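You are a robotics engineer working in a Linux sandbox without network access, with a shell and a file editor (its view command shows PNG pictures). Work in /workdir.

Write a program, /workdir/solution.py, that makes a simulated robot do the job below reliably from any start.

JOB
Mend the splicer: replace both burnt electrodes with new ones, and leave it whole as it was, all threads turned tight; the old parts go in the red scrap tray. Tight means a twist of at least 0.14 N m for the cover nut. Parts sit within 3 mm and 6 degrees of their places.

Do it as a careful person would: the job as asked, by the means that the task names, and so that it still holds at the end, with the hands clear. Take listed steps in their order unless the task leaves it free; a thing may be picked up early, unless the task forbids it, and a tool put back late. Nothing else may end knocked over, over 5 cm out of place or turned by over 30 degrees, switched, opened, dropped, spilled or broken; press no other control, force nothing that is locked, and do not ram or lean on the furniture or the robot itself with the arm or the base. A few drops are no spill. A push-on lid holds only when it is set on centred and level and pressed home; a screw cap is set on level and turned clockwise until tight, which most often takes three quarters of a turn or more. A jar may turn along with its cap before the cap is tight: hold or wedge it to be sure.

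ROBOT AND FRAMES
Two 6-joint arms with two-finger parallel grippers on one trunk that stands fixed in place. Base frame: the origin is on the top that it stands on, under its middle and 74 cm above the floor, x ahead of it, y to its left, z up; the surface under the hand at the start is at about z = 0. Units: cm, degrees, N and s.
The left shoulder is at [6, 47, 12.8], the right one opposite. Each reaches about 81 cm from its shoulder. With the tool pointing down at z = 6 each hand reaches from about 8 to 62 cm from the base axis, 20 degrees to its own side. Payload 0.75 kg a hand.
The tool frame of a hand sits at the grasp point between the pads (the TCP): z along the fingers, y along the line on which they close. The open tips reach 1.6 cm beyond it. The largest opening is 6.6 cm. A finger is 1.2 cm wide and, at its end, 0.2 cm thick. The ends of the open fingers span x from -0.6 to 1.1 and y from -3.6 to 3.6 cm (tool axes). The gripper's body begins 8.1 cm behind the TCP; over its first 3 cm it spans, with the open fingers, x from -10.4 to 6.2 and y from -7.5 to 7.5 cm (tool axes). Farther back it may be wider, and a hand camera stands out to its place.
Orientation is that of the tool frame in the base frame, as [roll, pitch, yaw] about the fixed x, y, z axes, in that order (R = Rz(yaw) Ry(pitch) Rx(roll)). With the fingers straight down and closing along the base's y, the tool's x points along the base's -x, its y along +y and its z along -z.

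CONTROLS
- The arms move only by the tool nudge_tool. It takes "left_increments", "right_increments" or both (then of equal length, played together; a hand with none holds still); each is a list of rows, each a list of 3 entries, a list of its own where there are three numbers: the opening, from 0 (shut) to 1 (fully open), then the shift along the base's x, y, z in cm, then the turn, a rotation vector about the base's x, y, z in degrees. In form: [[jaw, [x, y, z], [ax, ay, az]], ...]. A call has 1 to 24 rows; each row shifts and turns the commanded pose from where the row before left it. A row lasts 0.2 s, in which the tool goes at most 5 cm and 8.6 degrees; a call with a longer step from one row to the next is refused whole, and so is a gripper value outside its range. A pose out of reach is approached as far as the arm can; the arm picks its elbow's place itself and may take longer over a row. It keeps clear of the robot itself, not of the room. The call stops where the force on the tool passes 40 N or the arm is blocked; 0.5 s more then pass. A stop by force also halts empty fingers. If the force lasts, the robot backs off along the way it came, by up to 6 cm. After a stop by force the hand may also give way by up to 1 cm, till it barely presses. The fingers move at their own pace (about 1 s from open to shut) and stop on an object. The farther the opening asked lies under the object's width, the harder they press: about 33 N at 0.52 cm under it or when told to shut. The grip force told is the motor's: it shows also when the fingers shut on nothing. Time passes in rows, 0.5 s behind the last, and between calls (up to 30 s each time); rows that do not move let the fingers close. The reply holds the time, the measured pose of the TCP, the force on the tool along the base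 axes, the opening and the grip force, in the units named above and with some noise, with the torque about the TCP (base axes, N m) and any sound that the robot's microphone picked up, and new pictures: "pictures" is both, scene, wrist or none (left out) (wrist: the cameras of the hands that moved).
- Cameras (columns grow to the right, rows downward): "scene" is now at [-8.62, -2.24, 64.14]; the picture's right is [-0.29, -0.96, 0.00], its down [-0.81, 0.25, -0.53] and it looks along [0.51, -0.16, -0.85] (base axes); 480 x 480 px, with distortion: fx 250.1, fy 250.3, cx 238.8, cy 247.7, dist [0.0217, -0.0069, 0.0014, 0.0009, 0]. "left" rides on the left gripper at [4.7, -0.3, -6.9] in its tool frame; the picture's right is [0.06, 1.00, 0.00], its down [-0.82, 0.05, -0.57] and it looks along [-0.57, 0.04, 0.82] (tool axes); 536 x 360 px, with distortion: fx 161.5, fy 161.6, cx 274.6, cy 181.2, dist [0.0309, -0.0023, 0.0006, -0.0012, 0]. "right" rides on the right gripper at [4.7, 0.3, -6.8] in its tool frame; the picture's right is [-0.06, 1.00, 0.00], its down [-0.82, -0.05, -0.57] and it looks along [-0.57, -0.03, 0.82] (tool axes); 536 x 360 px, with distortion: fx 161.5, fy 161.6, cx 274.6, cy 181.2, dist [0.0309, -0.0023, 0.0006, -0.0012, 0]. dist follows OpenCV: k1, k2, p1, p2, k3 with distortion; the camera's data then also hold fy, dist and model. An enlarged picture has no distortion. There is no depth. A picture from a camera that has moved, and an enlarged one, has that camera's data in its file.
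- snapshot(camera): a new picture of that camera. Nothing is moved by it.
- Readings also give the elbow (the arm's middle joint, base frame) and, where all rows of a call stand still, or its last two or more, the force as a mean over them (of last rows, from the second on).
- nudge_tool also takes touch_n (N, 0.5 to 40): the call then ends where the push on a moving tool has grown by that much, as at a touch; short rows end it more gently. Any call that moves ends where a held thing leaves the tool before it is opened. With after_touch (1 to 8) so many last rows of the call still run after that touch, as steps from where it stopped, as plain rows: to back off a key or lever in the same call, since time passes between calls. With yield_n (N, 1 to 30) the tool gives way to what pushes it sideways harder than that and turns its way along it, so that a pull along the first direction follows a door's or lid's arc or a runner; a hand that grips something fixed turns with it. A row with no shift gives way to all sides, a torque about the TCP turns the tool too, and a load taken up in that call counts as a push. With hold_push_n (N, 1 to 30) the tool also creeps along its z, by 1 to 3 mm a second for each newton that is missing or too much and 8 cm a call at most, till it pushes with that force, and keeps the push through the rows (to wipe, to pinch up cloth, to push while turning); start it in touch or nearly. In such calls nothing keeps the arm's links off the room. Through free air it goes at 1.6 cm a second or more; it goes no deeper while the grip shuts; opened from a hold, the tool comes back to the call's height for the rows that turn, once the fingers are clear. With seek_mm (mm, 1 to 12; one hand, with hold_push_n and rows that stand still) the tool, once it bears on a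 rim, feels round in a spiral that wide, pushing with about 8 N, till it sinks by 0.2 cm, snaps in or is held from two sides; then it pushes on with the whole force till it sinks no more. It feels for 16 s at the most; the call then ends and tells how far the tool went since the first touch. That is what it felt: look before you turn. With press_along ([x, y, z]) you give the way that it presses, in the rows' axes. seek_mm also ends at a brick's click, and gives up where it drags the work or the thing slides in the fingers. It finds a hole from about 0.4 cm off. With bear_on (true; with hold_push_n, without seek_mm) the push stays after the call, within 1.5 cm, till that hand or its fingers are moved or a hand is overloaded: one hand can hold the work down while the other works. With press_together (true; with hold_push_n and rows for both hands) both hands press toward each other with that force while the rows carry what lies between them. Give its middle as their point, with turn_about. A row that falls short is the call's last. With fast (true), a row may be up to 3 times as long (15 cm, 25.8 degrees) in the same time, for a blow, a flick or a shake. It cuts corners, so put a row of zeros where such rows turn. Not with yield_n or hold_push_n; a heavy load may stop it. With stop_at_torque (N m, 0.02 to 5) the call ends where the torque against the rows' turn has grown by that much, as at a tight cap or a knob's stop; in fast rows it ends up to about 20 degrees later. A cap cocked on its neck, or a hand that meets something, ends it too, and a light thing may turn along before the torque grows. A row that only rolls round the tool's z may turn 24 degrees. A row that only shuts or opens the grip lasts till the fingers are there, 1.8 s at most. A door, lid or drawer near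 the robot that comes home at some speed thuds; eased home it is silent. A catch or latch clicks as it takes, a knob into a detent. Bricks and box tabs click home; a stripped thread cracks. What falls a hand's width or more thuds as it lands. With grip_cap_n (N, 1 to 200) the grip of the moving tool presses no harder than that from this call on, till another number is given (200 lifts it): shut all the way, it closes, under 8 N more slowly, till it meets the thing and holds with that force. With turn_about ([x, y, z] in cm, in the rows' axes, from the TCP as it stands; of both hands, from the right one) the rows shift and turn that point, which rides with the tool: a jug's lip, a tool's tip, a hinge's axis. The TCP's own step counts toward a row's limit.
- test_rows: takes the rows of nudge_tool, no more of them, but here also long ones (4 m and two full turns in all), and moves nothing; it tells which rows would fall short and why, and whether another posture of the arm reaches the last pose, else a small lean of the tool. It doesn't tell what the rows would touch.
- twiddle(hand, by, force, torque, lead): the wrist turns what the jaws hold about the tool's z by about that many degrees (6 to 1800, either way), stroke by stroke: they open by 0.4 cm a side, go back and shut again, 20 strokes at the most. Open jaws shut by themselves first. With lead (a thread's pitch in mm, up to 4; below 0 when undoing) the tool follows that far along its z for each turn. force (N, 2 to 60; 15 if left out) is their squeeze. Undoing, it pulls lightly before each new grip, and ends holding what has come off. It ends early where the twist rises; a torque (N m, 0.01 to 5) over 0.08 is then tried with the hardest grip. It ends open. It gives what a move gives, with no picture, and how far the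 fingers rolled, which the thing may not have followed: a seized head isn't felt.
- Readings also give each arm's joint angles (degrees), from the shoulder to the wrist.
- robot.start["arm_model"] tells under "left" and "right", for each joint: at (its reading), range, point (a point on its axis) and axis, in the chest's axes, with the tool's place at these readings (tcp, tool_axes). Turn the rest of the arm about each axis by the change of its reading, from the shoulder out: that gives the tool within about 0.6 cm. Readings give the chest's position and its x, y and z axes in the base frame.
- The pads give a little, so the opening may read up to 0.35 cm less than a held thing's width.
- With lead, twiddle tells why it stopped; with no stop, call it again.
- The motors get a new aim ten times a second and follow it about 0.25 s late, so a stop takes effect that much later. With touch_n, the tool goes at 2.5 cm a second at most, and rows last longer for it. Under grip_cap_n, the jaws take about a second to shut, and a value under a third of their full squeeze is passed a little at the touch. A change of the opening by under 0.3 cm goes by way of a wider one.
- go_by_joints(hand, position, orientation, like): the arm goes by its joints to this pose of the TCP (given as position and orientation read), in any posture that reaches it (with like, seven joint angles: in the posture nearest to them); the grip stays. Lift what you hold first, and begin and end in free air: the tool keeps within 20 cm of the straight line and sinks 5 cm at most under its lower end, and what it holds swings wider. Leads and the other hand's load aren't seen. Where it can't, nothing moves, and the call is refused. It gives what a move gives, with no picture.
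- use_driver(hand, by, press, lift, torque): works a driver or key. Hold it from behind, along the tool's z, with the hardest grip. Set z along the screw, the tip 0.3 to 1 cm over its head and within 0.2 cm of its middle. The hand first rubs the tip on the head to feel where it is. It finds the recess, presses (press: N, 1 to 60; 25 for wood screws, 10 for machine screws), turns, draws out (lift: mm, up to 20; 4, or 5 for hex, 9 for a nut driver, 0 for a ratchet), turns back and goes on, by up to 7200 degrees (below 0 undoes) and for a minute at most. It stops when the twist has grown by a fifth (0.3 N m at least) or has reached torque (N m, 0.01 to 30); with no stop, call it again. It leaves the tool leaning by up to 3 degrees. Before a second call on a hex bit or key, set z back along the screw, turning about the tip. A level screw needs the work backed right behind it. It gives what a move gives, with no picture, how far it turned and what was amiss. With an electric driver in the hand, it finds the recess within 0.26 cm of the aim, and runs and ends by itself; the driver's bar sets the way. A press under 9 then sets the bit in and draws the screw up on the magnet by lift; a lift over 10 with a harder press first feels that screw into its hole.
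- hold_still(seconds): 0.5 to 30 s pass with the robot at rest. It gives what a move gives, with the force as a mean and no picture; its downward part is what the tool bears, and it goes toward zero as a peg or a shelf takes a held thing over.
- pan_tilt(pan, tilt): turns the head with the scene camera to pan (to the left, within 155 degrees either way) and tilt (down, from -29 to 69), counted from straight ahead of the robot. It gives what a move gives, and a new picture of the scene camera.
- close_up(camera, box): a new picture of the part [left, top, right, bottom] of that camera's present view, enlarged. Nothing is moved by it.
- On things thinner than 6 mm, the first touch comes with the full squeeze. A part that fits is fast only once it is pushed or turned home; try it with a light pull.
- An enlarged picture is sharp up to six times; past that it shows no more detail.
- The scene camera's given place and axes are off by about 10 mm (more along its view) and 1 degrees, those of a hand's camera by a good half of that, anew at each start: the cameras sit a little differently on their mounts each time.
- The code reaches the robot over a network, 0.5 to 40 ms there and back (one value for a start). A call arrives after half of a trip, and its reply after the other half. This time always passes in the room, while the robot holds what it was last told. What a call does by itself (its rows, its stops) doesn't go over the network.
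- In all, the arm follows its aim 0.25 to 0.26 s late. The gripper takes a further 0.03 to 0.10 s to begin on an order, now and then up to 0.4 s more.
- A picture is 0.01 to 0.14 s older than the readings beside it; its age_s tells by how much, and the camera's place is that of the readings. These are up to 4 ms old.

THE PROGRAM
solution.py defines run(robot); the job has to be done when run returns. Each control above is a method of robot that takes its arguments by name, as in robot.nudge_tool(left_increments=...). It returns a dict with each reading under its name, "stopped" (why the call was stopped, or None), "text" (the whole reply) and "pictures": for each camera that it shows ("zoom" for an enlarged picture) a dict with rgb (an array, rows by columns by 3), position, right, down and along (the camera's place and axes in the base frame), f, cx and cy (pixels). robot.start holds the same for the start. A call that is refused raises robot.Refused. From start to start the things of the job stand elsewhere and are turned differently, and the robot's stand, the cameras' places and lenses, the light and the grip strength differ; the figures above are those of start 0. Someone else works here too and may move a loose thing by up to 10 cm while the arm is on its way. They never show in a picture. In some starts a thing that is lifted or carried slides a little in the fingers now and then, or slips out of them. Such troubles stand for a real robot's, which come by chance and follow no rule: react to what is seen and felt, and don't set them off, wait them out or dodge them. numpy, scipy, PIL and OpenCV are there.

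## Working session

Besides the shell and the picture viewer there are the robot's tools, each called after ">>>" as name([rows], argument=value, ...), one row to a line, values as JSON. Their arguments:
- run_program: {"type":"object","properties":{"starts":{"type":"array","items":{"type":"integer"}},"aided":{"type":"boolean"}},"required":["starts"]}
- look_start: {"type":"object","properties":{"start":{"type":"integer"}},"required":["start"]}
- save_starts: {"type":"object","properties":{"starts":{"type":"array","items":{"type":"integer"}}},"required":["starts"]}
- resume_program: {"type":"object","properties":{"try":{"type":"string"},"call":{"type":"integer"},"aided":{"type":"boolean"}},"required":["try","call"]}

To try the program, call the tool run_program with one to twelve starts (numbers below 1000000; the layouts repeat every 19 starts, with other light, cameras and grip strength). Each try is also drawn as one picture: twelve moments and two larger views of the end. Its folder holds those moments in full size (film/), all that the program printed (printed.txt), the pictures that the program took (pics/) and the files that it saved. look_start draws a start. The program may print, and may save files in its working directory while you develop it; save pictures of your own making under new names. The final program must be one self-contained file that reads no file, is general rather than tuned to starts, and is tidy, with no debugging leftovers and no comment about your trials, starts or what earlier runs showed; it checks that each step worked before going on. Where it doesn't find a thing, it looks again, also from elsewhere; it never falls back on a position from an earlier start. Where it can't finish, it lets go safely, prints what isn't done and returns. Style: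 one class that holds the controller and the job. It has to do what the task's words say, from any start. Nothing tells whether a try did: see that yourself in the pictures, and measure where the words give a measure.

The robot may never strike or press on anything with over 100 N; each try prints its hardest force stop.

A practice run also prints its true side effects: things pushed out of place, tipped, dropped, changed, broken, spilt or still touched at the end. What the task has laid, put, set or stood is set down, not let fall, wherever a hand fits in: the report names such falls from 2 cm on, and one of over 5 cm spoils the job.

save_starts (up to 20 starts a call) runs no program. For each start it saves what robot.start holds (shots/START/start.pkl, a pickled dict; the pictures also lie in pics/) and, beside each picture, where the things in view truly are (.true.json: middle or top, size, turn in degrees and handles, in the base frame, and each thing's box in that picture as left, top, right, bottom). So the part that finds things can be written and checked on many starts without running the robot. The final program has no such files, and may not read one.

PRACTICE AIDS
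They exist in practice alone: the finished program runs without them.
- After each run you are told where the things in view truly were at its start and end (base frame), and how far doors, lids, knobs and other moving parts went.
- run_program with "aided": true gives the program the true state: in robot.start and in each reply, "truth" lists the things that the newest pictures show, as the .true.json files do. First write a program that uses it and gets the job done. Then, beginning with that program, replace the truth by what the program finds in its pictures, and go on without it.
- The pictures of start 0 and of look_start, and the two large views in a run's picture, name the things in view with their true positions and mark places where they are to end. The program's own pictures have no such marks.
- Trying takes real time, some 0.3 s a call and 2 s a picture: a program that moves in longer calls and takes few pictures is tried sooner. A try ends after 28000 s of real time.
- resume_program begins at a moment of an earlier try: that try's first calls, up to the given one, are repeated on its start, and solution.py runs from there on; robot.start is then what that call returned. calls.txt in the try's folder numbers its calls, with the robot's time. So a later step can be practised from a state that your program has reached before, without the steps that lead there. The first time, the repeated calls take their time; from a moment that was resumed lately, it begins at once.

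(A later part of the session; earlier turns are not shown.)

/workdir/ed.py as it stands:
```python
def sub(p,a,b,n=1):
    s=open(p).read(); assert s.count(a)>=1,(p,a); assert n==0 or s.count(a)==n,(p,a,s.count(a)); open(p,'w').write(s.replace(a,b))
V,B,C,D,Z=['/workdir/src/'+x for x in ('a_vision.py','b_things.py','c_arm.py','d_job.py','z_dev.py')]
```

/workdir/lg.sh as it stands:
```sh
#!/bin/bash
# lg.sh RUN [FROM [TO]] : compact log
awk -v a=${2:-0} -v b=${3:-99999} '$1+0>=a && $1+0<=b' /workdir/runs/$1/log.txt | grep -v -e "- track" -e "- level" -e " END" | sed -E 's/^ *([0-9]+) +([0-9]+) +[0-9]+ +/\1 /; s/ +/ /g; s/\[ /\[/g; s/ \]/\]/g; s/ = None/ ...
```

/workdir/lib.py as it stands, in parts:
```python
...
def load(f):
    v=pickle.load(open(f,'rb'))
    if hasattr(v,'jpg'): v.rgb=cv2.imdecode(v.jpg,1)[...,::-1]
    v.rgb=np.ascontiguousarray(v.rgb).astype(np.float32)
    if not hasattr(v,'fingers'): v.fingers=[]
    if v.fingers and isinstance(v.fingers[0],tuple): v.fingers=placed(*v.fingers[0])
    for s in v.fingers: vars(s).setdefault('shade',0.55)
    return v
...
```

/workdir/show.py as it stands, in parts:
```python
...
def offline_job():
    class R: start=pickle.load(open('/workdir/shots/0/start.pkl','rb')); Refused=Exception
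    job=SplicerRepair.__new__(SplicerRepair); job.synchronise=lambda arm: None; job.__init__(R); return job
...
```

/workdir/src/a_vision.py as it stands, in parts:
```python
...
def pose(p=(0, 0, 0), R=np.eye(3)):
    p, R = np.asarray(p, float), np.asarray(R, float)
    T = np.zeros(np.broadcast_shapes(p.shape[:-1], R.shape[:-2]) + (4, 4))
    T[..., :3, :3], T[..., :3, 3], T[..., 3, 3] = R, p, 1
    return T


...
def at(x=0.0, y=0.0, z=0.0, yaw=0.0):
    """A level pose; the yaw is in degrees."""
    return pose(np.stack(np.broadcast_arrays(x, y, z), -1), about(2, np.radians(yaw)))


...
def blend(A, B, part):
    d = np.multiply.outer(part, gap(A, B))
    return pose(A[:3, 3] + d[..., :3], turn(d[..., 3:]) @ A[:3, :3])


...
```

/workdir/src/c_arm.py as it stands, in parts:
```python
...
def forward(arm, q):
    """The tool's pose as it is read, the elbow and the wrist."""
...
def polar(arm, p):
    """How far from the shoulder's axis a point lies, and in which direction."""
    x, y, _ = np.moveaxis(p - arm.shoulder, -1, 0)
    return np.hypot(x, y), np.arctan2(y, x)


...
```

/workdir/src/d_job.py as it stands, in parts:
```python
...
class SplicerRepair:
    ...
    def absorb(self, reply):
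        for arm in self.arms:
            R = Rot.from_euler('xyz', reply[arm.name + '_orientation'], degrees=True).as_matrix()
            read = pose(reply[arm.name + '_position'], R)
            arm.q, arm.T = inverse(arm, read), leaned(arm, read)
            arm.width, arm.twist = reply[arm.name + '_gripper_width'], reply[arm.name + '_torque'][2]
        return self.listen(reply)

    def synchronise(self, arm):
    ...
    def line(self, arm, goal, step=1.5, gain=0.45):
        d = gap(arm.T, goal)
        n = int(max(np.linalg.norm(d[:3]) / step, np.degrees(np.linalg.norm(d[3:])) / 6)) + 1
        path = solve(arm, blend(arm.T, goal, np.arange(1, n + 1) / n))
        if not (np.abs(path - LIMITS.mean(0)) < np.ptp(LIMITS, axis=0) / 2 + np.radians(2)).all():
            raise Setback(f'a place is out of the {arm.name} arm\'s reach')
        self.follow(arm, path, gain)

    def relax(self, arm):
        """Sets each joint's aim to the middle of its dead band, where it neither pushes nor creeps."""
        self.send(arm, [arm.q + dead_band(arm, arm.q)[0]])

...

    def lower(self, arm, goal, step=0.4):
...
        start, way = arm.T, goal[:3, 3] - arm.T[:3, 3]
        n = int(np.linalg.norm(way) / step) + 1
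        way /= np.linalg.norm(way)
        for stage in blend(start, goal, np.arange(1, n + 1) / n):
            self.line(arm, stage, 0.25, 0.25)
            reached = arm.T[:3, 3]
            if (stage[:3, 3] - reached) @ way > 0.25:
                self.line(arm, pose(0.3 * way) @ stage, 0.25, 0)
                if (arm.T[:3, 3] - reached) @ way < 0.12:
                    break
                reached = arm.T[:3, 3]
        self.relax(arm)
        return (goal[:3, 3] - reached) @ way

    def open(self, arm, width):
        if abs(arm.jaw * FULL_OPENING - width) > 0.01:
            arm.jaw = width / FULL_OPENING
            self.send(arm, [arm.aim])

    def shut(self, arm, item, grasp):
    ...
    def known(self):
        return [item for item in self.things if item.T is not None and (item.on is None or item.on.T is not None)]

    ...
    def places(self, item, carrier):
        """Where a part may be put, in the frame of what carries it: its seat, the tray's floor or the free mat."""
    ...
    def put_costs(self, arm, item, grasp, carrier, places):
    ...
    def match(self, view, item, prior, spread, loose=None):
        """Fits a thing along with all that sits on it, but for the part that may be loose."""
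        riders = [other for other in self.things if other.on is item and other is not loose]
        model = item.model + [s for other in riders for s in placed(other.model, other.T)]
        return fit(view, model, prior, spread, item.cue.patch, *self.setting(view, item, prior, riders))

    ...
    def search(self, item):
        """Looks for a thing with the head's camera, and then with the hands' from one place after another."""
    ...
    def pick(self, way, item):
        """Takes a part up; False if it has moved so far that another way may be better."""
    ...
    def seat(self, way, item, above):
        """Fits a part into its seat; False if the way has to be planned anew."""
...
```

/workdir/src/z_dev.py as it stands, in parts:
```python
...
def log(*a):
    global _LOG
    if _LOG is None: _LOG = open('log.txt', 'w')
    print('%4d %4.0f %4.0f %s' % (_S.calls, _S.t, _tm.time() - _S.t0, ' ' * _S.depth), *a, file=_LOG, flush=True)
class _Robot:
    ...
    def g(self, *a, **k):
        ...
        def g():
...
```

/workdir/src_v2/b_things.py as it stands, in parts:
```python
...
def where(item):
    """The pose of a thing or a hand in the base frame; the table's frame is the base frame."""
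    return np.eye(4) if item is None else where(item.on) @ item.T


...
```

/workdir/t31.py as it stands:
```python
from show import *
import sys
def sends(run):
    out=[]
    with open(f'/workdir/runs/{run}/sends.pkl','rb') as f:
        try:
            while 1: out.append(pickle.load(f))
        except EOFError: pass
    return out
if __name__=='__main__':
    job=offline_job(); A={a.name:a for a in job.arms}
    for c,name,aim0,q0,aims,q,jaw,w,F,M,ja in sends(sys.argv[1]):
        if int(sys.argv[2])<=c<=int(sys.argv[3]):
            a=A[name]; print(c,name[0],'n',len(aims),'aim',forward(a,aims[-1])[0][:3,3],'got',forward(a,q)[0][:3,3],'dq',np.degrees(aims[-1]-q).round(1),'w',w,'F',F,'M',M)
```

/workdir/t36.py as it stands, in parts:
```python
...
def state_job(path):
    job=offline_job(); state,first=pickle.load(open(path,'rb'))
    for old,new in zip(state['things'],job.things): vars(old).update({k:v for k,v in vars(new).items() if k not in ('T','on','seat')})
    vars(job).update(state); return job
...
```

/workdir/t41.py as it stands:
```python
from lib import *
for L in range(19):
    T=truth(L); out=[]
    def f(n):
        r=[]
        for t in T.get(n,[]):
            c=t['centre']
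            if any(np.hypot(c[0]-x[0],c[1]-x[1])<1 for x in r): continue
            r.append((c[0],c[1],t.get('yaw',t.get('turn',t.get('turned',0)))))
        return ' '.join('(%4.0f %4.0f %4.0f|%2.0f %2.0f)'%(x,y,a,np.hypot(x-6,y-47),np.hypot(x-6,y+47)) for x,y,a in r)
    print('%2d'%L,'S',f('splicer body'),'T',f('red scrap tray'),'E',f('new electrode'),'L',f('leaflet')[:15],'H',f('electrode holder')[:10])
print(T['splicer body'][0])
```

```bash
cd /workdir && cat > t47.py <<'E'
import re,glob,sys
full=len(sys.argv)>2
for run in sorted(glob.glob('runs/%s*'%sys.argv[1])):
    ep=[];head=''
    def flush():
        if ep and (full or any('GIVEUP' in e for e in ep) or sum('SB' in e for e in ep)>0):
            print('##',run[5:],head)
            last=None
            for e in ep:
                key=re.sub(r'[-\d.]+','',e)
                if key!=last: print('  ',e)
                last=key
    for l in open(run+'/log.txt'):
        m=re.match(r' *(\d+) +(\d+) +(\d+) +(.*)',l)
        if not m: continue
        c,t=m.group(1),re.sub(r' +',' ',m.group(4)).replace('[ ','[').replace(' ]',']')
        t=re.sub(r'(first|second) ','',t).replace('electrode','el')
        if t.startswith('====='): flush(); ep=[]; head=c+' '+t[6:]
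        elif t.startswith('DROP'): ep.append(c+' DROP '+t[t.index('['):])
        elif t.startswith('VERDICT'):
            m=re.search(r'(ok|WRONG|NONE) err ([-\d.]+) (\[.*?\]) tilt (\d+) true (.*)',t); ep.append('%s V %s %s t%s | %s'%(c,m.group(1),m.group(2) if m.group(1)=='ok' else m.group(3),m.group(4),m.group(5)))
        elif t.startswith('SETBACK') and 'dev drop' not in t:
            w=t.split(' ')[2]; ep.append(c+' SB '+w+': '+re.sub(r'stopped in row \d+ \(\w+ hand\): ','',t.split(' : ',1)[1])[:60])
        elif t.startswith(('GIVEUP','RECOVERED')): ep.append(c+' '+t.split(' ')[0])
    flush()
E
python3 t47.py 043 | grep -c . ; python3 t47.py 043 | awk '/^##/{p=($0 ~ /hood/)} p' | cut -c1-130
```

```text
326
## 043_start50 50 1 take off the wind hood
   68 SB pick: the wind hood slid out of the fingers
   117 DROP [36.16 -18.26 18.84]
   274 SB search: the wind hood is nowhere to be seen
   274 V NONE [36.09 -18.34 2.88] t0 | ([31.0, -32.7, 2.9], 180, -179.0)
   292 SB pick: the wind hood is not where it was
   341 V WRONG [34.33 -14.89 10.79] t19 | ([31.0, -32.7, 2.9], 180, -179.0)
   356 SB pick: the wind hood is not where it was
   482 SB search: the wind hood is nowhere to be seen
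   482 V NONE [30.97 -32.65 4.17] t1 | ([31.0, -32.7, 2.9], 180, -179.0)
   496 SB pick: the wind hood is not where it was
   620 SB search: the wind hood is nowhere to be seen
   620 GIVEUP
## 043_start51 62 1 take off the wind hood
   95 SB follow: the left arm was stopped: the force on the tool passed its l
   200 SB follow: the left arm was stopped: the held thing left the tool; the 
## 043_start58 55 1 take off the wind hood
   76 DROP [17.74 -14.45 17.75]
   241 SB search: the wind hood is nowhere to be seen
   241 V NONE [17.72 -14.54 2.88] t0 | ([9.2, -26.1, 3.5], 169, 81.0)
   257 SB pick: the wind hood is not where it was
   321 V WRONG [13.21 -10.43 12.] t7 | ([9.2, -26.1, 3.5], 169, 81.0)
   335 SB pick: the wind hood is not where it was
   487 SB search: the wind hood is nowhere to be seen
   487 V NONE [10.54 -26.05 3.2] t0 | ([9.2, -26.1, 3.5], 169, 81.0)
   501 SB pick: the wind hood is not where it was
   657 SB search: the wind hood is nowhere to be seen
   657 V NONE [10.39 -26.94 3.03] t0 | ([9.2, -26.1, 3.5], 169, 81.0)
   672 SB pick: the wind hood is not where it was
   672 GIVEUP
## 043_start62 65 1 take off the wind hood
   94 DROP [14.08 15.99 17.62]
   240 V WRONG [14.45 -4.14 11.19] t14 | ([15.5, 28.8, 2.9], 162, 28.0)
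   258 SB pick: the wind hood is not where it was
   336 V ok 0.7 t0 | ([15.5, 28.8, 2.9], 162, 28.0)
   344 SB pick: the wind hood is not where it was
   420 V ok 0.7 t0 | ([15.5, 28.8, 2.9], 162, 28.0)
   428 SB pick: the wind hood is not where it was
   506 V ok 0.7 t0 | ([15.5, 28.8, 2.9], 162, 28.0)
   514 SB pick: the wind hood is not where it was
   593 V ok 0.7 t0 | ([15.5, 28.8, 2.9], 162, 28.0)
   601 SB pick: the wind hood is not where it was
   680 V ok 0.7 t0 | ([15.5, 28.8, 2.9], 162, 28.0)
   688 SB pick: the wind hood is not where it was
   767 V ok 0.7 t0 | ([15.5, 28.8, 2.9], 162, 28.0)
   775 SB pick: the wind hood is not where it was
   775 GIVEUP
## 043_start63 54 1 take off the wind hood
   76 DROP [22.42 -19.54 15.48]
   207 V WRONG [14.93 -6.21 13.27] t26 | ([15.4, -23.6, 4.6], 20, 154.0)
   221 SB pick: the wind hood is not where it was
   347 V WRONG [16.23 -4.84 13.32] t12 | ([15.4, -23.6, 4.6], 20, 154.0)
   362 SB pick: the wind hood is not where it was
   507 SB search: the wind hood is nowhere to be seen
   507 V NONE [14.67 -21.33 3.18] t0 | ([15.4, -23.6, 4.6], 20, 154.0)
   525 SB pick: the wind hood is not where it was
   650 V WRONG [15.01 -5.62 13.12] t25 | ([15.4, -23.6, 4.6], 20, 154.0)
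   665 SB pick: the wind hood is not where it was
   808 SB search: the wind hood is nowhere to be seen
   808 V NONE [14.65 -21.34 3.21] t0 | ([15.4, -23.6, 4.6], 20, 154.0)
   826 SB pick: the wind hood is not where it was
   826 GIVEUP
## 043_start67 61 1 take off the wind hood
   83 DROP [23.9 23.69 14.97]
   133 V ok 1.1 t1 | ([23.5, 24.2, 3.4], 5, 114.0)
   162 SB follow: the left arm was stopped: the force on the tool passed its l
   193 RECOVERED
```

```bash
cd /workdir && python3 t47.py 043 | awk '/^##/{p=($0 !~ /hood/ && $0 !~ / nut/)} p' | sed 's/the force on the tool passed its l/FORCE/; s/043_start//' | cut -c1-120
```

```text
## 47 459 6 take off the el cover
   491 SB follow: the left arm was stopped: FORCE
## 47 625 9 scrap the burnt el
   647 DROP [13.83 -13.84 16.37]
   722 V ok 0.2 t0 | ([14.6, -15.0, 0.6], 180, -121.0)
   742 SB pick: the burnt el is not where it was
   785 V ok 0.3 t0 | ([14.6, -15.0, 0.6], 180, -121.0)
   805 SB pick: the burnt el is not where it was
   848 V ok 0.3 t0 | ([14.6, -15.0, 0.6], 180, -121.0)
   866 SB pick: the burnt el is not where it was
   909 V ok 0.3 t0 | ([14.6, -15.0, 0.6], 180, -121.0)
   927 SB pick: the burnt el is not where it was
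   977 V ok 0.3 t0 | ([14.6, -15.0, 0.6], 180, -121.0)
   995 SB pick: the burnt el is not where it was
   1039 V ok 0.3 t0 | ([14.6, -15.0, 0.6], 180, -121.0)
   1057 SB pick: the burnt el is not where it was
   1100 V ok 0.3 t0 | ([14.6, -15.0, 0.6], 180, -121.0)
   1119 SB pick: the burnt el is not where it was
   1119 GIVEUP
## 50 626 3 take off the mirror bridge
   648 SB follow: the right arm was stopped: the held thing left the tool; the
   694 DROP [46.2 -26.59 14.53]
   720 V ok 0.9 t0 | ([46.3, -26.6, 0.5], 0, 37.0)
   749 RECOVERED
## 50 1222 8 scrap the burnt el
   1249 DROP [39.39 -15.51 15.62]
   1294 V ok 0.4 t88 | ([37.4, -16.0, 11.6], 90, -95.0)
   1349 SB pick: the burnt el is not where it was
   1387 V ok 1.0 t0 | ([5.3, 13.1, 0.6], 180, 11.0)
   1422 RECOVERED
## 50 1422 9 scrap the burnt el
   1428 SB plan: there is no way to take the burnt el to its place
   1509 SB set_down: the burnt el did not come to rest at the right height
   1514 SB follow: the right hand did not get to where it was sent
   1624 SB plan: there is no way to take the burnt el to its place
   2004 GIVEUP
## 50 2006 10 fit the new el
   2033 SB shut: the left arm was stopped: the held thing left the tool; the 
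   2096 SB shut: the fingers did not get hold of the new el
   2566 SB move: the new el does not stay in its place
   2566 GIVEUP
## 50 2569 11 fit the new el
   2596 SB follow: the left arm was stopped: the held thing left the tool; the 
   2659 SB check_hold: the new el is not seen in the fingers
   2663 SB follow: the left arm was stopped: the held thing left the tool; the 
   3004 SB move: the new el does not stay in its place
   3004 GIVEUP
## 51 833 6 take off the el cover
   857 DROP [20.96 26.02 6.17]
   903 V WRONG [22.23 9.5 11.93] t17 | ([20.7, 26.6, 2.1], 30, -89.0)
   915 SB pick: the el cover is not where it was
   956 V ok 1.1 t0 | ([20.7, 26.6, 2.1], 30, -89.0)
   963 SB pick: the el cover is not where it was
   1015 V WRONG [22.23 9.39 11.87] t18 | ([20.7, 26.6, 2.1], 30, -89.0)
   1027 SB pick: the el cover is not where it was
   1092 V ok 1.3 t0 | ([20.7, 26.6, 2.1], 30, -89.0)
   1099 SB pick: the el cover is not where it was
   1138 V WRONG [22.64 9.75 12.01] t17 | ([20.7, 26.6, 2.1], 30, -89.0)
   1149 SB pick: the el cover is not where it was
   1187 V WRONG [22.22 8.7 11.37] t153 | ([20.7, 26.6, 2.1], 30, -89.0)
   1198 SB pick: the el cover is not where it was
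   1264 V ok 1.2 t0 | ([20.7, 26.6, 2.1], 30, -89.0)
   1271 SB pick: the el cover is not where it was
   1271 GIVEUP
## 57 964 8 scrap the burnt el
   988 DROP [18.23 -5.35 16.01]
   1031 V ok -1.0 t0 | None
   1031 SB plan: there is no way to take the burnt el to its place
   1064 V ok -1.0 t0 | None
   1064 SB plan: there is no way to take the burnt el to its place
   1098 V ok -1.0 t0 | None
   1098 SB plan: there is no way to take the burnt el to its place
   1131 V ok -1.0 t0 | None
   1131 SB plan: there is no way to take the burnt el to its place
   1164 V ok -1.0 t0 | None
   1164 SB plan: there is no way to take the burnt el to its place
   1197 V ok -1.0 t0 | None
   1197 SB plan: there is no way to take the burnt el to its place
   1230 V ok -1.0 t0 | None
   1230 SB plan: there is no way to take the burnt el to its place
   1230 GIVEUP
## 57 1232 9 scrap the burnt el
   1240 SB pick: the burnt el is not seen in the splicer
   1321 SB shut: the fingers did not get hold of the burnt el
   1392 SB pick: the burnt el is not where it was
   1497 SB follow: the right arm was stopped: the force on the tool passed its 
## 58 679 3 take off the mirror bridge
   703 DROP [30.4 -30.42 14.33]
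   733 V ok 0.8 t0 | ([30.3, -29.7, 0.5], 0, -96.0)
   762 SB follow: the right arm was stopped: the force on the tool passed its 
   954 GIVEUP
## 58 1433 7 take off the el cover
   1455 DROP [28.72 -27.48 14.65]
   1497 V ok 0.9 t0 | ([28.5, -26.8, 0.9], 0, -90.0)
   1528 SB follow: the right arm was stopped: the force on the tool passed its 
   1625 RECOVERED
## 58 1701 10 fit the new el
   1705 SB plan: there is no way to take the new el to its place
   1960 GIVEUP
## 59 454 7 take off the el cover
   487 SB follow: the left arm was stopped: FORCE
## 59 618 10 fit the new el
   641 SB shut: the fingers did not get hold of the new el
   963 SB plan: there is no way to take the new el to its place
   1019 GIVEUP
## 60 108 3 take off the mirror bridge
   142 SB follow: the right arm was stopped: the force on the tool passed its 
   356 GIVEUP
## 60 783 7 take off the el cover
   816 SB follow: the right arm was stopped: the force on the tool passed its 
## 60 898 8 scrap the burnt el
   920 SB shut: the fingers did not get hold of the burnt el
## 61 143 3 take off the mirror bridge
   180 SB follow: the left arm was stopped: FORCE
## 62 1693 9 scrap the burnt el
   1719 SB check_hold: the burnt el is not seen in the fingers
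   1777 SB follow: the right arm was stopped: the force on the tool passed its 
## 62 1927 10 fit the new el
   1946 SB follow: the right hand did not get to where it was sent
   2310 GIVEUP
## 62 2312 11 fit the new el
   2328 SB pick: the new el is not where it was
## 62 2666 16 put back the mirror bridge
   2699 SB follow: the left arm was stopped: FORCE
   2852 SB settle: the left hand does not come to its place
   2854 SB follow: the left hand did not get to where it was sent
   2908 SB follow: the left arm was stopped: FORCE
   3064 SB slide_in: the mirror bridge does not go into its seat
   3154 SB follow: the left hand did not get to where it was sent
   3154 GIVEUP
## 63 1294 7 take off the el cover
   1329 SB follow: the right arm was stopped: the force on the tool passed its 
   1370 SB lower: the right arm was stopped: the force on the tool passed its 
## 63 1635 11 fit the new el
   1639 SB plan: there is no way to take the new el to its place
   1684 SB shut: the fingers did not get hold of the new el
   1720 SB plan: there is no way to take the new el to its place
   1860 GIVEUP
## 64 105 3 take off the mirror bridge
   139 SB follow: the right arm was stopped: the force on the tool passed its 
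   338 GIVEUP
## 64 584 6 take off the el cover
   609 DROP [35.74 -41.47 13.93]
   704 V WRONG [38.8 -40.58 0.7] t180 | ([35.7, -41.5, 5.3], 0, -154.0)
   708 SB plan: there is no way to take the el cover to its place
   752 V WRONG [39.43 -40.73 0.95] t90 | ([35.7, -41.5, 5.3], 0, -154.0)
   794 SB follow: the right arm was stopped: the force on the tool passed its 
   940 RECOVERED
## 64 1118 10 fit the new el
   1134 SB pick: the fingers met something on their way to the new el
## 67 198 3 take off the mirror bridge
   223 DROP [32.13 50.13 13.35]
   249 V ok 1.3 t1 | ([32.1, 50.4, 0.5], 0, 81.0)
   257 SB pick: the mirror bridge is not where it was
   279 V ok 1.8 t0 | ([30.1, 58.3, 0.5], 0, 106.0)
   288 SB pick: a place is out of the left arm's reach
   310 V ok 1.4 t1 | ([30.1, 58.3, 0.5], 0, 106.0)
   369 SB follow: the left arm was stopped: FORCE
   403 SB lower: the left arm was stopped: FORCE
   436 SB follow: the left arm was stopped: FORCE
   472 RECOVERED
## 67 997 6 take off the el cover
   1031 SB follow: the left arm was stopped: FORCE
   1175 SB lower: the left arm was stopped: FORCE
   1212 SB follow: the left arm was stopped: FORCE
   1285 GIVEUP
## 67 1287 7 take off the el cover
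   1323 SB follow: the left arm was stopped: FORCE
## 67 1546 9 scrap the burnt el
   1579 SB follow: the left arm was stopped: FORCE
   1650 SB lower: the left arm was stopped: FORCE
   1720 SB follow: the left arm was stopped: FORCE
```

```bash
cd /workdir && python3 t47.py 043 | awk '/^##/{p=($0 ~ / nut/)} p' | sed 's/the force on the tool passed its l/FORCE/; s/043_start//' | cut -c1-120; echo; python3 t47.py 043 1 | grep -c DROP;  python3 t47.py 043 1 | grep -A1 DROP | grep " V " | awk '{print $3}' | sort | uniq -c
```

```text
## 50 749 4 take off the cover nut
   849 DROP [41.32 -19.04 16.19]
   894 V WRONG [35.34 -8.38 11.33] t107 | ([41.7, -21.5, 1.1], 90, -2.0)
   899 SB plan: there is no way to take the cover nut to its place
   938 V WRONG [35.41 -10.34 11.04] t106 | ([41.7, -21.5, 1.1], 90, -2.0)
   978 RECOVERED
## 50 3215 15 put back the cover nut
   3320 SB tighten: the cover nut does not catch its thread
   3442 SB follow: the right arm was stopped: the force on the tool passed its 
   3521 SB tighten: the cover nut does not catch its thread
   3706 SB shut: the fingers did not get hold of the cover nut
   3771 SB move: the cover nut does not stay in its place
   3771 GIVEUP
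## 51 454 5 take off the cover nut
   548 DROP [18.29 3.78 17.86]
   591 V ok 0.4 t14 | ([18.4, 5.9, 13.0], 150, -174.0)
   626 SB set_down: the cover nut did not come to rest at the right height
   831 GIVEUP
## 57 361 5 take off the cover nut
   448 DROP [19.22 17.35 15.43]
   487 V WRONG [19.34 -0.56 9.94] t102 | ([18.7, 10.9, 1.1], 90, 179.0)
   496 SB plan: there is no way to take the cover nut to its place
   528 V WRONG [16.43 0.83 10.58] t108 | ([18.7, 10.9, 1.1], 90, 179.0)
   536 SB plan: there is no way to take the cover nut to its place
   570 V WRONG [17.27 -1.53 9.86] t101 | ([18.7, 10.9, 1.1], 90, 179.0)
   578 SB plan: there is no way to take the cover nut to its place
   610 V WRONG [18.72 0.56 10.31] t75 | ([18.7, 10.9, 1.1], 90, 179.0)
   618 SB plan: there is no way to take the cover nut to its place
   656 V WRONG [17.44 -1.73 11.51] t76 | ([18.7, 10.9, 1.1], 90, 179.0)
   660 SB plan: there is no way to take the cover nut to its place
   694 V WRONG [17.13 0.77 10.66] t73 | ([18.7, 10.9, 1.1], 90, 179.0)
   702 SB plan: there is no way to take the cover nut to its place
   736 V WRONG [16.64 -1.58 10.19] t106 | ([18.7, 10.9, 1.1], 90, 179.0)
   744 SB plan: there is no way to take the cover nut to its place
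   744 GIVEUP
## 58 1118 5 take off the cover nut
   1215 DROP [31.14 -29.59 13.67]
   1257 V ok 0.4 t0 | ([35.5, -28.5, 0.9], 180, 121.0)
   1265 SB pick: the cover nut is not where it was
   1300 V ok 0.5 t0 | ([39.7, -37.3, 0.9], 180, 119.0)
   1331 RECOVERED
## 58 2239 15 put back the cover nut
   2296 SB tighten: the cover nut does not catch its thread
   2507 SB follow: the right arm was stopped: the force on the tool passed its 
   2595 SB tighten: the cover nut does not catch its thread
   2861 GIVEUP
## 60 526 5 take off the cover nut
   617 DROP [-2.81 -21.95 13.85]
   646 V ok 0.9 t0 | ([-3.9, -21.7, 0.9], 0, -108.0)
   677 SB follow: the right arm was stopped: the force on the tool passed its 
   744 RECOVERED
## 61 334 4 take off the cover nut
   440 SB follow: the left arm was stopped: FORCE
## 61 474 5 take off the cover nut
   559 SB pick: the cover nut slid out of the fingers
   669 SB plan: there is no way to take the cover nut to its place
   729 SB shut: the fingers did not get hold of the cover nut
   826 SB follow: the right hand did not get to where it was sent
   828 SB follow: the right arm was stopped: it fell short
   828 GIVEUP
   832 SB follow: the right arm was stopped: it fell short
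## 62 819 4 take off the cover nut
   900 DROP [21.48 18.58 15.27]
   940 V WRONG [4.84 -23.66 0.94] t67 | ([17.3, 23.1, 1.1], 90, -168.0)
   957 SB pick: the cover nut is not where it was
   1014 V WRONG [4.82 -23.77 0.96] t67 | ([18.0, 23.6, 1.0], 66, -165.0)
   1074 SB put: the cover nut is not where it was
   1108 V WRONG [4.77 -23.68 0.98] t67 | ([26.3, 20.6, 1.1], 70, -102.0)
   1134 SB pick: the cover nut is not where it was
   1193 V WRONG [5.59 -21.05 0.89] t67 | ([26.3, 20.6, 1.1], 70, -102.0)
   1210 SB pick: the cover nut is not where it was
   1241 V WRONG [8.44 -26.9 0.88] t90 | ([26.3, 20.6, 1.1], 70, -102.0)
   1258 SB pick: the cover nut is not where it was
   1299 V WRONG [7.11 -21.46 0.95] t90 | ([26.3, 20.6, 1.1], 70, -102.0)
   1316 SB pick: the cover nut is not where it was
   1357 V WRONG [4.39 -23.68 0.97] t67 | ([26.3, 20.6, 1.1], 70, -102.0)
   1374 SB pick: the cover nut is not where it was
   1374 GIVEUP
## 62 1376 5 take off the cover nut
   1400 SB follow: the left arm was stopped: it fell short
## 64 446 5 take off the cover nut
   547 SB follow: the right arm was stopped: the force on the tool passed its 
## 67 472 4 take off the cover nut
   572 SB follow: the left arm was stopped: FORCE
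## 67 608 5 take off the cover nut
   712 SB follow: the left arm was stopped: FORCE
   995 GIVEUP

48
     10 WRONG
     36 ok
```

```bash
cd /workdir && ./lg.sh 043_start60 130 143 | cut -c1-140; python3 t31.py 043_start60 130 142; ./lg.sh 043_start59 478 488 | cut -c1-140; python3 t31.py 043_start59 478 487
```

```text
130 - shut right mirror bridge g3.1 w 2.98 tw 0.00 q5 -94.6 lag 0.00 z 13.81
132 < pick = True 
132 > put mirror bridge
132 > set_down mirror bridge 
134 - travel right [3.09 -22.96 5.2 0.11 0.06 179.93] 
135 match v53 mirror bridge q 0.99 d 0.5 [2.79 -21.93 5.21 -0.76 -1.01 89.9] shift [-0.02 -0.02 0.]
135 - check_hold right v53 mirror bridge = True held [-0.95 -0.1 0.18 0.85 -1.39 89.98]
141 STOP stopped in row 4 (right hand): the force on the tool passed its limit at 41 N (the readings are from after the stop); the commanded
142 SETBACK in follow right (3, 6) 0 : the right arm was stopped: stopped in row 4 (right hand): the force on the tool passed its limit at 4
142 > recover mirror bridge
143 > survey [6]
130 r n 1 aim [15.45 -6.62 14.66] got [15.4  -6.85 13.8 ] dq [ 0.  -0.9 -0.4  0.  -0.1  0. ] w 2.98 F [0.2, 0.4, 0.2] M [-0.06, 0.08, 0.0]
131 r n 5 aim [15.45 -6.62 16.65] got [15.4  -6.98 14.98] dq [ 0.  -1.6 -1.1  0.   0.1  0. ] w 2.98 F [0.6, 1.0, -6.2] M [0.24, 0.0, 0.0]
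132 r n 6 aim [15.43 -6.89 20.42] got [15.44 -6.99 18.69] dq [ 0.  -1.8 -0.9  0.   0.1 -0.1] w 2.98 F [1.2, 0.9, -5.9] M [0.2, 0.0, 0.05]
134 r n 18 aim [  2.77 -22.83   6.82] got [  2.6  -22.89   6.98] dq [-0.4  0.4 -0.   0.  -0.2 -0.2] w 2.98 F [0.0, 0.7, 3.7] M [-0.16, -0.06, 0.04]
136 r n 4 aim [  2.84 -22.82   3.01] got [  2.79 -22.91   3.01] dq [-0.2 -0.1  0.1  0.1 -0.4 -0. ] w 2.98 F [-1.1, 1.2, 3.9] M [-0.15, -0.05, 0.04]
137 r n 3 aim [  2.78 -22.78   2.69] got [  2.78 -22.91   2.68] dq [-0.  -0.   0.  -0.  -0.3 -0. ] w 2.98 F [-1.5, 2.0, 3.8] M [-0.19, -0.07, 0.08]
138 r n 3 aim [  2.79 -22.79   2.35] got [  2.87 -22.94   2.32] dq [ 0.2 -0.  -0.1 -0.  -0.3  0.2] w 2.98 F [-0.9, 1.0, 4.1] M [-0.19, -0.08, 0.03]
139 r n 3 aim [  2.75 -22.8    2.  ] got [  2.87 -22.89   2.12] dq [ 0.3  0.1  0.2 -0.  -0.7  0.2] w 2.98 F [0.0, -0.4, 9.0] M [-0.29, -0.17, -0.02]
140 r n 4 aim [  2.76 -22.81   1.65] got [  2.85 -22.85   2.03] dq [ 0.3  0.7  0.2 -0.1 -1.   0.1] w 2.98 F [0.7, -6.2, 28.0] M [-0.49, -0.12, 0.02]
142 r n 4 aim [  2.81 -22.81   1.35] got [  2.84 -22.84   1.94] dq [ 0.2  1.3  0.1 -0.2 -1.1  0.1] w 2.98 F [0.6, -1.0, -1.4] M [0.01, 0.08, -0.05]
478 match v125 second el cover q 0.98 d 0.1 [18.09 16.99 5.09 -0.12 -0.14 90.5] shift [0.01 0.02 -0.01]
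478 - check_hold left v125 second el cover = True held [0. 0.07 0.55 0.16 0.26 -90.33]
486 STOP stopped in row 6 (left hand): the force on the tool passed its limit at 42 N (the readings are from after the stop); the commanded 
487 SETBACK in follow left (5, 6) 0 : the left arm was stopped: stopped in row 6 (left hand): the force on the tool passed its limit at 42 N
487 > recover second el cover
488 > survey [10]
479 l n 4 aim [18.28 16.88  3.42] got [18.28 17.01  3.41] dq [-0.   0.1 -0.2 -0.2 -0.   0.5] w 5.23 F [0.8, -1.7, 4.0] M [0.21, 0.03, -0.07]
480 l n 3 aim [18.31 16.87  3.13] got [18.31 16.96  3.03] dq [ 0.  -0.1 -0.1 -0.2 -0.1  0.2] w 5.23 F [1.2, -0.8, 3.6] M [0.22, 0.01, -0.09]
481 l n 3 aim [18.3  16.87  2.78] got [18.33 16.91  2.7 ] dq [-0.  -0.2  0.1 -0.1 -0.1  0.3] w 5.23 F [0.3, -0.6, 4.1] M [0.23, 0.04, -0.08]
482 l n 3 aim [18.34 16.89  2.42] got [18.32 16.96  2.56] dq [-0.1  0.1  0.2  0.1 -0.6  0.1] w 5.23 F [0.0, 0.5, 15.8] M [0.66, -0.07, -0.03]
483 l n 4 aim [18.27 16.87  2.07] got [18.34 16.92  2.54] dq [-0.2  0.6  0.3  0.  -1.   0.2] w 5.23 F [-1.6, 3.9, 22.9] M [0.8, -0.11, -0.04]
484 l n 5 aim [18.23 16.85  1.78] got [18.35 16.85  2.41] dq [-0.2  0.9  0.4 -0.2 -1.1  0.2] w 5.23 F [-2.5, 8.8, 33.6] M [0.91, 0.03, -0.08]
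485 l n 5 aim [18.27 16.87  1.72] got [18.36 16.83  2.41] dq [-0.2  1.   0.3 -0.1 -1.   0.2] w 5.23 F [-3.0, 7.5, 33.0] M [0.82, 0.15, -0.06]
487 l n 6 aim [18.29 16.87  1.42] got [18.39 16.82  2.42] dq [-0.   1.6  0.3 -0.3 -1.2  0.4] w 5.23 F [-0.7, 0.9, 0.9] M [0.08, -0.02, 0.01]
```

```bash
cd /workdir && cat > t48.py <<'E'
from t31 import *
import re
job=offline_job(); A={a.name:a for a in job.arms}
free=[];con=[];pick=[]
for run in sorted(glob.glob('runs/042_*')):
    S={s[0]:s for s in sends(run[5:])}
    for l in open(run+'/log.txt'):
        m=re.search(r'^ *(\d+).* - lower (\w+) .*?\] ([\d.]+ )?= ([-\d.]+) calls (\d+)',l)
        if not m: continue
        c=int(m.group(1)); a=A[m.group(2)]; n=int(m.group(5)); st=float(m.group(3) or .4); short=float(m.group(4))
        cs=[k for k in range(c-n+1,c) if k in S]
        T=[forward(a,S[k][5])[0] for k in cs]; F=[S[k][8][2] for k in cs]; r=polar(a,T[0][:3,3])[0]
        dz=-np.diff([t[2,3] for t in T])
        if st==.5:
            if short>.2: pick.append((run[-2:],r,short,np.round(F,0),dz.round(2)))
            else: free.append((r,max(F),max(F)-F[0],np.median(F)))
        else: con.append((r,F[-1],F[-1]-F[0],F[-2]-F[0] if len(F)>1 else 0))
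free=np.array(free);con=np.array(con)
for lo,hi in ((15,25),(25,32),(32,40),(40,48),(48,60)):
    f=free[(free[:,0]>=lo)&(free[:,0]<hi)]; k=con[(con[:,0]>=lo)&(con[:,0]<hi)]
    if len(f): print(lo,hi,'free n',len(f),'maxF',np.percentile(f[:,1],[10,50,90,100]),'rise',np.percentile(f[:,2],[50,90,100]),'| contact n',len(k),'F',np.percentile(k[:,1],[0,10,50,90,100]),'rise',np.percentile(k[:,2],[0,10,50,90]))
for p in pick: print(p)
E
python3 t48.py
```

```text
15 25 free n 13 maxF [4.08 4.6  5.16 5.8 ] rise [0.2  0.78 1.6 ] | contact n 14 F [16.1  19.2  25.7  35.01 36.9 ] rise [12.5  14.87 21.8  31.07]
25 32 free n 29 maxF [4.28 4.7  5.2  5.5 ] rise [0.2  1.24 2.  ] | contact n 34 F [14.4  15.19 21.05 27.15 29.7 ] rise [11.   11.49 16.95 23.73]
32 40 free n 40 maxF [3.78 4.35 4.9  5.9 ] rise [0.55 1.41 2.1 ] | contact n 44 F [ 8.2  10.94 15.55 20.84 24.8 ] rise [ 4.2   7.19 12.   17.72]
40 48 free n 72 maxF [3.41 4.2  4.8  8.8 ] rise [0.1 1.1 5.5] | contact n 72 F [ 2.5   7.85 13.6  15.78 18.2 ] rise [-1.8  2.8  9.  12.5]
48 60 free n 26 maxF [2.95 4.15 4.7  5.  ] rise [0.5 2.  4. ] | contact n 17 F [ 2.5   4.06  9.9  14.42 15.5 ] rise [-0.8   0.36  6.4  12.24]
('40', np.float64(45.407692079646594), 0.77, array([5., 3.]), array([0.26]))
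('47', np.float64(45.25229717925931), 1.4, array([4.]), array([], dtype=float64))
('53', np.float64(53.16289119301169), 1.21, array([4.]), array([], dtype=float64))
('54', np.float64(54.44878143723696), 0.23, array([3., 4., 3.]), array([0.56, 0.26]))
('55', np.float64(48.63024264796547), 1.22, array([4.]), array([], dtype=float64))
('56', np.float64(53.72151989659263), 0.22, array([ 3.,  1., -1.]), array([0.33, 0.17]))
```

```bash
cd /workdir && python3 - <<'E'
from ed import *
s=open(D).read()
i=s.index("    def lower(self"); j=s.index("    def open(self")
s=s[:i]+'''    def lower(self, arm, goal, step=0.4):
        """Goes to the goal in short stages; how far short of it the tool meets something. A tool that lags behind
        but feels nothing is given a push, since its joints may merely stick."""
        start, way, forces = arm.T, goal[:3, 3] - arm.T[:3, 3], []
        n = int(np.linalg.norm(way) / step) + 1
        way /= np.linalg.norm(way)
        for stage in blend(start, goal, np.arange(1, n + 1) / n):
            self.line(arm, stage, 0.25, 0.25)
            forces.append(-arm.force @ way)
            reached, felt = arm.T[:3, 3], forces[-1] - forces[0]
            lags = (stage[:3, 3] - reached) @ way > 0.25
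            if felt > (5 if lags else 14):
                break
            if lags:
                self.line(arm, pose(0.3 * way) @ stage, 0.25, 0)
                if (arm.T[:3, 3] - reached) @ way < 0.12:
                    break
                reached = arm.T[:3, 3]
        self.relax(arm)
        return (goal[:3, 3] - reached) @ way

'''+s[j:]
s=s.replace("""            arm.width, arm.twist = reply[arm.name + '_gripper_width'], reply[arm.name + '_torque'][2]
""","""            arm.width, arm.twist = reply[arm.name + '_gripper_width'], reply[arm.name + '_torque'][2]
            arm.force = np.array(reply[arm.name + '_ft_force'])
""")
open(D,'w').write(s)
E
cat > ep.sh <<'E'
#!/bin/bash
# ep.sh RUN FROM TO : plans, picks, holds and setbacks only
awk -v a=$2 -v b=$3 '$1+0>=a && $1+0<=b' /workdir/runs/$1/log.txt | grep -E -e "- plan|SETBACK|check_hold|- shut|< p(ick|ut)|VERDICT|GUIDED|DROP|=====|< leads${X:+|$X}" | sed -E 's/^ *([0-9]+) +([0-9]+) +[0-9]+ +/\1 /; s/ +/ /g; s/\[ /[/g; s/ \]/]/g; s/electrode/el/g; s/(first|second) //g; s/SETBACK in ([a-z_]+).* : /SB \1: /; s/\. / /g; s/\.\]/]/g' | cut -c1-${W:-160}
E
chmod +x ep.sh; ./ep.sh 043_start50 1422 1640; echo; ./ep.sh 043_start50 2004 2330
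```

```text
1422 < put = True 
1422 ===== 9 scrap the burnt el
1428 SB plan: there is no way to take the burnt el to its place
1460 < leads = [0 -2.7 0] 
1484 - plan burnt el scrap tray = way(right cost 128.8 grasp [0 0 0.8 39 -0 175.7] to None [0 11 0 -39 0 -176]) 
1498 - shut right burnt el g1.6 = None w 1.51 tw -0.10 q5 -76.4 lag 0.06 z 12.78
1500 < pick = True 
1505 - check_hold right v623 burnt el = True held [0.2 -0.02 0.87 -40.04 -0.08 -174.69]
1509 SB set_down: the burnt el did not come to rest at the right height
1514 SB follow: the right hand did not get to where it was sent
1550 - plan burnt el None = way(right cost 3.0 grasp [0.2 -0 0.9 -40 -0.1 -174.7] to None [42 -58 0 0 0 180]) 
1553 - check_hold right v658 burnt el = True held [0.26 -0.01 0.89 -41.68 -0.19 -174.6]
1564 < put = True 
1624 SB plan: there is no way to take the burnt el to its place

2004 SB plan: there is no way to take the burnt el to its place
2006 ===== 10 fit the new el
2009 - plan new el splicer = way(left cost 59.5 grasp [0 0 0.8 0 0 180] to None [6 14 0 0 0 90]) 
2033 SB shut: the left arm was stopped: stopped in row 1 (left hand): the held thing left the tool; the commanded pose is now the measured one
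2070 < leads = [0 2.7 0] 
2075 - plan new el splicer = way(left cost 60.2 grasp [0 0 0.8 0 0 180] to None [6 14 0 0 0 90]) 
2096 SB shut: the fingers did not get hold of the new el
2127 < leads = [0 2.7 0] 
2132 - plan new el splicer = way(left cost 60.2 grasp [0 0 0.8 0 0 180] to None [6 14 0 0 0 90]) 
2147 - shut left new el g1.6 = None w 1.51 tw -0.02 q5 -93.0 lag -0.05 z 2.59
2148 < pick = True 
2152 - check_hold left v862 new el = True held [-0.01 -0.02 1.1 0.31 0.53 -179.08]
2165 < put = True 
2170 - plan new el splicer = way(left cost 46.9 grasp [0 0 0.8 0 0 180] to None [6 14 0 0 0 90]) 
2186 - shut left new el g1.6 = None w 1.51 tw 0.02 q5 -4.1 lag 0.07 z 2.24
2187 < pick = True 
2190 - check_hold left v866 new el = True held [0.07 -0.03 0.98 0.77 0.31 -179.85]
2205 < put = True 
2210 - plan new el splicer = way(left cost 46.8 grasp [0 0 0.8 0 0 180] to None [6 14 0 0 0 90]) 
2224 - shut left new el g1.6 = None w 1.51 tw 0.01 q5 -3.0 lag -0.01 z 2.20
2225 < pick = True 
2228 - check_hold left v870 new el = True held [0.14 -0.01 0.91 0.74 1.67 -179.03]
2240 < put = True 
2245 - plan new el splicer = way(left cost 46.8 grasp [0 0 0.8 0 0 180] to None [6 14 0 0 0 90]) 
2259 - shut left new el g1.6 = None w 1.51 tw 0.01 q5 -4.7 lag -0.00 z 2.26
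2260 < pick = True 
2263 - check_hold left v874 new el = True held [0.11 -0 0.96 0.61 0.08 -179.22]
2276 < put = True 
2281 - plan new el splicer = way(left cost 46.9 grasp [0 0 0.8 0 0 180] to None [6 14 0 0 0 90]) 
2296 - shut left new el g1.6 = None w 1.51 tw -0.02 q5 -4.3 lag 0.08 z 2.32
2297 < pick = True 
2300 - check_hold left v878 new el = True held [-0.11 -0.02 0.99 1.04 0.81 -179.09]
2315 < put = True 
2320 - plan new el splicer = way(left cost 47.0 grasp [0 0 0.8 0 0 180] to None [6 14 0 0 0 90]) 
```

```bash
cd /workdir && cat t36.py | head -30; ./lg.sh 043_start50 2165 2171 | cut -c1-220; ls runs/043_start50/state*; python3 show.py 043_start50 868r 869r c=2 w=600; python3 - <<'E'
from t45 import *
for n in (866,867,868,869):
    v=load(f'runs/043_start50/v/{n:03d}.pkl'); print(n,v.arm and v.arm[0],v.f)
E
```

```text
from show import *
import sys
def state_job(path):
    job=offline_job(); state,first=pickle.load(open(path,'rb'))
    for old,new in zip(state['things'],job.things): vars(old).update({k:v for k,v in vars(new).items() if k not in ('T','on','seat')})
    vars(job).update(state); return job
if __name__=='__main__':
  for run,k,get in (('038_start49',9,lambda j:j.burnt[1]),('038_start50',5,lambda j:j.nuts[1])):
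    job=state_job(glob.glob(f'/workdir/runs/{run}/state{k:02d}_*')[0]); it=get(job)
    print(six(job.splicer.T),six(job.leaflet.T))
    for arm in job.arms:
        for g in it.grasps:
            T=where(it)@g; q=solve(arm,np.stack([T,backed(T,5)]))
            rooms=[clearance(arm,q,it.opening,NO_LOAD,s) for s in (job.mast,placed(job.leaflet.bulk,job.leaflet.T))]
            print(arm.name,np.degrees(q[0]).round(),np.degrees(q[1,[2,4]]).round(),'reach %.1f'%polar(arm,T[:3,3])[0],strain(arm,T),rooms)
2165 match v863 first new el q 1.00 d 1.2 [6.15 13.87 -0.18 -0.14 0.11 90.88] shift [0.06 0.09 0.43]
2165 < put = True 
2170 - plan first new el splicer = 
2170 > pick first new el
runs/043_start50/state01_50.pkl
runs/043_start50/state02_621.pkl
runs/043_start50/state03_626.pkl
runs/043_start50/state04_749.pkl
runs/043_start50/state05_978.pkl
runs/043_start50/state06_1085.pkl
runs/043_start50/state07_1121.pkl
runs/043_start50/state08_1222.pkl
runs/043_start50/state09_1422.pkl
runs/043_start50/state10_2006.pkl
runs/043_start50/state11_2569.pkl
runs/043_start50/state12_3006.pkl
runs/043_start50/state13_3053.pkl
runs/043_start50/state14_3101.pkl
runs/043_start50/state15_3215.pkl
runs/043_start50/state16_3773.pkl
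runs/043_start50/state17_3814.pkl
/workdir/pics/m25.png
866 left 324.9
867 left 324.9
868 left 324.9
869 left 324.9
```

```bash
cd /workdir && python3 t41.py 2>&1 | cut -c1-200 | head -24
```

```text
 0 S (  19    2  -89|47 51) T (  20  -27  -90|75 24) E (  12  -16 -150|63 32) (  25   -9  -50|59 42) L (  40  -13  -91 H (   6  -24
 1 S (  19   -8  -99|56 41) T (  18  -27  -76|75 24) E (   8  -20  -98|67 28) (   2  -11  139|58 36) L (  44   -5  -94 H (   6  -28
 2 S (  16   -3  -88|51 45) T (  20  -27  -90|75 24) E (   8  -22   24|69 25) (   7  -35   37|82 12) L (  45   -6  -84 H (   6  -23
 3 S (  15   -5   83|53 43) T (   6   22   90|25 69) E (  27   27   71|29 77) (   7    8  104|39 55) L  H (  11    9
 4 S (  16    5  -75|43 53) T (  16  -18   62|66 30) E (  -2  -34  149|82 15) (  -7  -26   25|74 25) L (  40    0  -94 H (   1  -24
 5 S (  17    3  -34|45 51) T (  20  -19    3|67 31) E (   9  -35  145|82 12) (  -2  -36  145|83 14) L (  41  -14  -90 H (   6  -24
 6 S (  17   -5 -101|53 43) T (  20  -27  -90|75 24) E (  -2  -30 -141|77 19) (  12  -21  -16|69 26) L  H (   6  -24
 7 S (  19   -9 -107|57 40) T (  20  -32  -90|80 20) E (  -0  -36   75|83 13) (   1  -24  175|71 24) L (  47  -12  -94 H (   6  -28
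 8 S (  16    5  -81|44 53) T (  20  -27  -90|75 24) E (   8  -11  175|58 36) (   8  -32   51|79 15) L (  42  -16  -86 H (   6  -24
 9 S (  18   -4  -58|53 44) T (  19  -22  167|70 28) E (   4  -31  -97|78 16) (  -2  -23  115|70 26) L (  47  -11  -83 H (   6  -24
10 S (  23    8   90|42 58) T (  10   27   90|20 74) E (  32   25  -78|34 77) (   6    8  162|39 55) L  H (  24   24
11 S (  14   -6  -97|53 42) T (  14  -22  -90|70 26) E (   6  -26  141|73 21) (  -4  -10  -63|58 38) L  H 
12 S (  41  -13  101|70 49) T (  36   22   90|39 75) E (  40   11   -1|50 67) (  48   10   50|56 71) L (  17  -14   86 H (  49   18
13 S (  21    6  -81|44 55) T (  19  -13 -160|62 36) E (   9   -8   -4|55 39) (  26  -26  -52|75 29) L (  49  -13  -87 H (   6  -24
14 S (  18   -4 -106|52 45) T (  20  -27  -90|75 24) E (  11  -31 -115|78 17) (   3  -14   47|61 33) L (  44   -4 -108 H (   6  -24
15 S (  21   -2  144|52 47) T (  10   27   90|20 74) E (  30   34 -155|28 84) (  32   25   -6|34 76) L  H (  24   24
16 S (  19  -13   60|62 36) T  E (   2    9   27|38 56) (  14    3   81|45 51) L  H (  19   18
17 S (  17   -3  106|51 46) T (   7   16 -115|31 63) E (  17   30   63|20 78) (  12   27  163|21 75) L  H (  19   18
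18 S (  16   -7  -65|55 41) T (  20  -27  -90|75 24) E (   3  -33    0|80 14) (   7    7   63|40 54) L (  49   -9  -82 H (   6  -24
{'name': 'splicer body', 'centre': [15.8, -7.4, 6.3], 'size': [14.8, 15.0, 12.6], 'yaw': -65.0, 'tilt': 0, 'foot_top_z': [0.0, 12.6]}
```

```bash
cd /workdir && cat > t49.py <<'E'
from t36 import *
job=state_job('runs/043_start50/state10_2006.pkl'); it=job.new[0]
for t in job.known(): print(t.name, t.on and t.on.name, six(where(t)).round(1))
L,R=job.arms
print('seat',[(g.cost,round(float(job.put_costs(R,it,g,job.splicer,it.seat[None])[0]),1)) for g in it.grasps])
xs=np.arange(0,58,3); ys=np.arange(-12,18,3)
for arm in (L,R):
    print(arm.name,'      ',' '.join('%4d'%x for x in xs))
    for y in ys[::-1]:
        row=[]
        for x in xs:
            P=at(x,y,0,np.arange(0,360,30))
            c=min(float(job.put_costs(arm,it,g,None,P).min())+g.cost for g in it.grasps)
            row.append('   .' if c>999 else '%4.0f'%c)
        print('%10d '%y,' '.join(row))
sp=job.places(it,None)[::4]; print([tuple(p[:2,3].round().astype(int).tolist()) for p in sp if -12<p[1,3]<9])
E
python3 t49.py
```

```text
leaflet None [ 15.5 -14.    0.    0.    0.   87. ]
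splicer None [ 40.2 -13.3   9.5   0.2   0.9 103.4]
scrap tray None [ 35.   22.   -0.9  -1.    0.2 -89.8]
electrode holder None [ 47.3  18.2  -0.1  -0.9   0.4 -89.4]
first new electrode None [  47.4    9.1   -0.1    0.1   -0.  -132. ]
second new electrode None [ 39.2   9.7  -0.   -0.1   0.1 176.8]
wind hood None [ 30.9 -32.7   0.1  -0.4  -0.3  90.8]
mirror bridge None [ 46.9 -36.6   0.    0.2   0.3   1.5]
first cover nut None [ 44.4 -48.7  -0.   -0.3  -0.2  -0.2]
second cover nut None [ 35.3 -45.7  -0.1  -0.1   0.1 -93.4]
first electrode cover None [ 32.5 -55.1  -0.1   0.2  -0.1  91.7]
second electrode cover None [  -3.5  -19.1   -0.1   -0.3   -0.8 -178.7]
first burnt electrode scrap tray [ 34.1  25.1  -0.8   0.4   1.  120. ]
second burnt electrode None [  41.5  -57.7   -0.1    0.1   -0.1 -179.5]
seat [(0.0, 1.7), (5.0, 1.2), (5.0, inf), (0.0, 1.9), (5.0, inf), (5.0, 1.2)]
left           0    3    6    9   12   15   18   21   24   27   30   33   36   39   42   45   48   51   54   57
        15     3    3    3    3    3    5    6    6    4   19   48   51   51   51   41    .    .    .   37   29
        12     7   13   12   13   15   14   13   13   12   15   15   14   28   59   36   38   41   46   45   34
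         9    29   18   42   43   44   42   41   41   37   32   20    7   31    .   37   16   19   29   35   41
         6     .   51    .    .    .    .    .    .    .   61   22    9   25   31   33   19   23   29   37   47
         3     .    .    .    .    .    .    .    .    .   60   22    8   11   16   22   26   29   36   45   57
         0     .    .    .    .    .    .    .    .    .    .   26   15   17   22   30   41   52   47   60    .
        -3     .    .    .    .    .    .    .    .    .    .   36   30   39   51   63   80   76    .    .    .
        -6     .    .    .    .    .    .    .    .    .    .   59   70    .    .    .    .    .    .    .    .
        -9     .    .    .    .    .    .    .    .    .    .    .    .    .    .    .    .    .    .    .    .
       -12     .    .    .    .    .    .    .    .    .    .    .    .    .    .    .    .    .    .    .    .
right           0    3    6    9   12   15   18   21   24   27   30   33   36   39   42   45   48   51   54   57
        15    42   39   36   36   37   40    .    .    .    .    .    .    .    .    .    .    .    .    .    .
        12     .    .   42   35   34   35   37    .    .    .    .    .    .    .    .    .    .    .    .    .
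         9     .   30   56   60   59   57    .    .    .    .    .    .    .    .    .    .    .    .    .    .
         6     .    .    .    .    .    .    .    .    .    .    .    .    .    .    .    .    .    .    .    .
         3     .    .    .    .    .    .    .    .    .    .    .    .    .    .    .    .    .    .    .    .
         0     .    .    .    .    .    .    .    .    .    .    .    .    .    .    .    .    .    .    .    .
        -3     .    .    .    .    .    .    .    .    .    .    .    .    .    .    .    .    .    .    .    .
        -6     .    .    .    .    .    .    .    .    .    .    .    .    .    .    .    .    .    .    .    .
        -9    28   34    .    .    .    .    .    .    .    .    .    .    .    .    .    .    .    .    .   48
       -12    10   29    .    .    .    .    .    .    .    .    .    .    .    .    .    .    .    .    .    .
[(-3, -10), (33, -1), (36, -1), (36, 2), (39, -1), (39, 2), (42, 2), (45, 2), (48, 2), (51, 2), (54, 2), (54, 5), (54, 8)]
```

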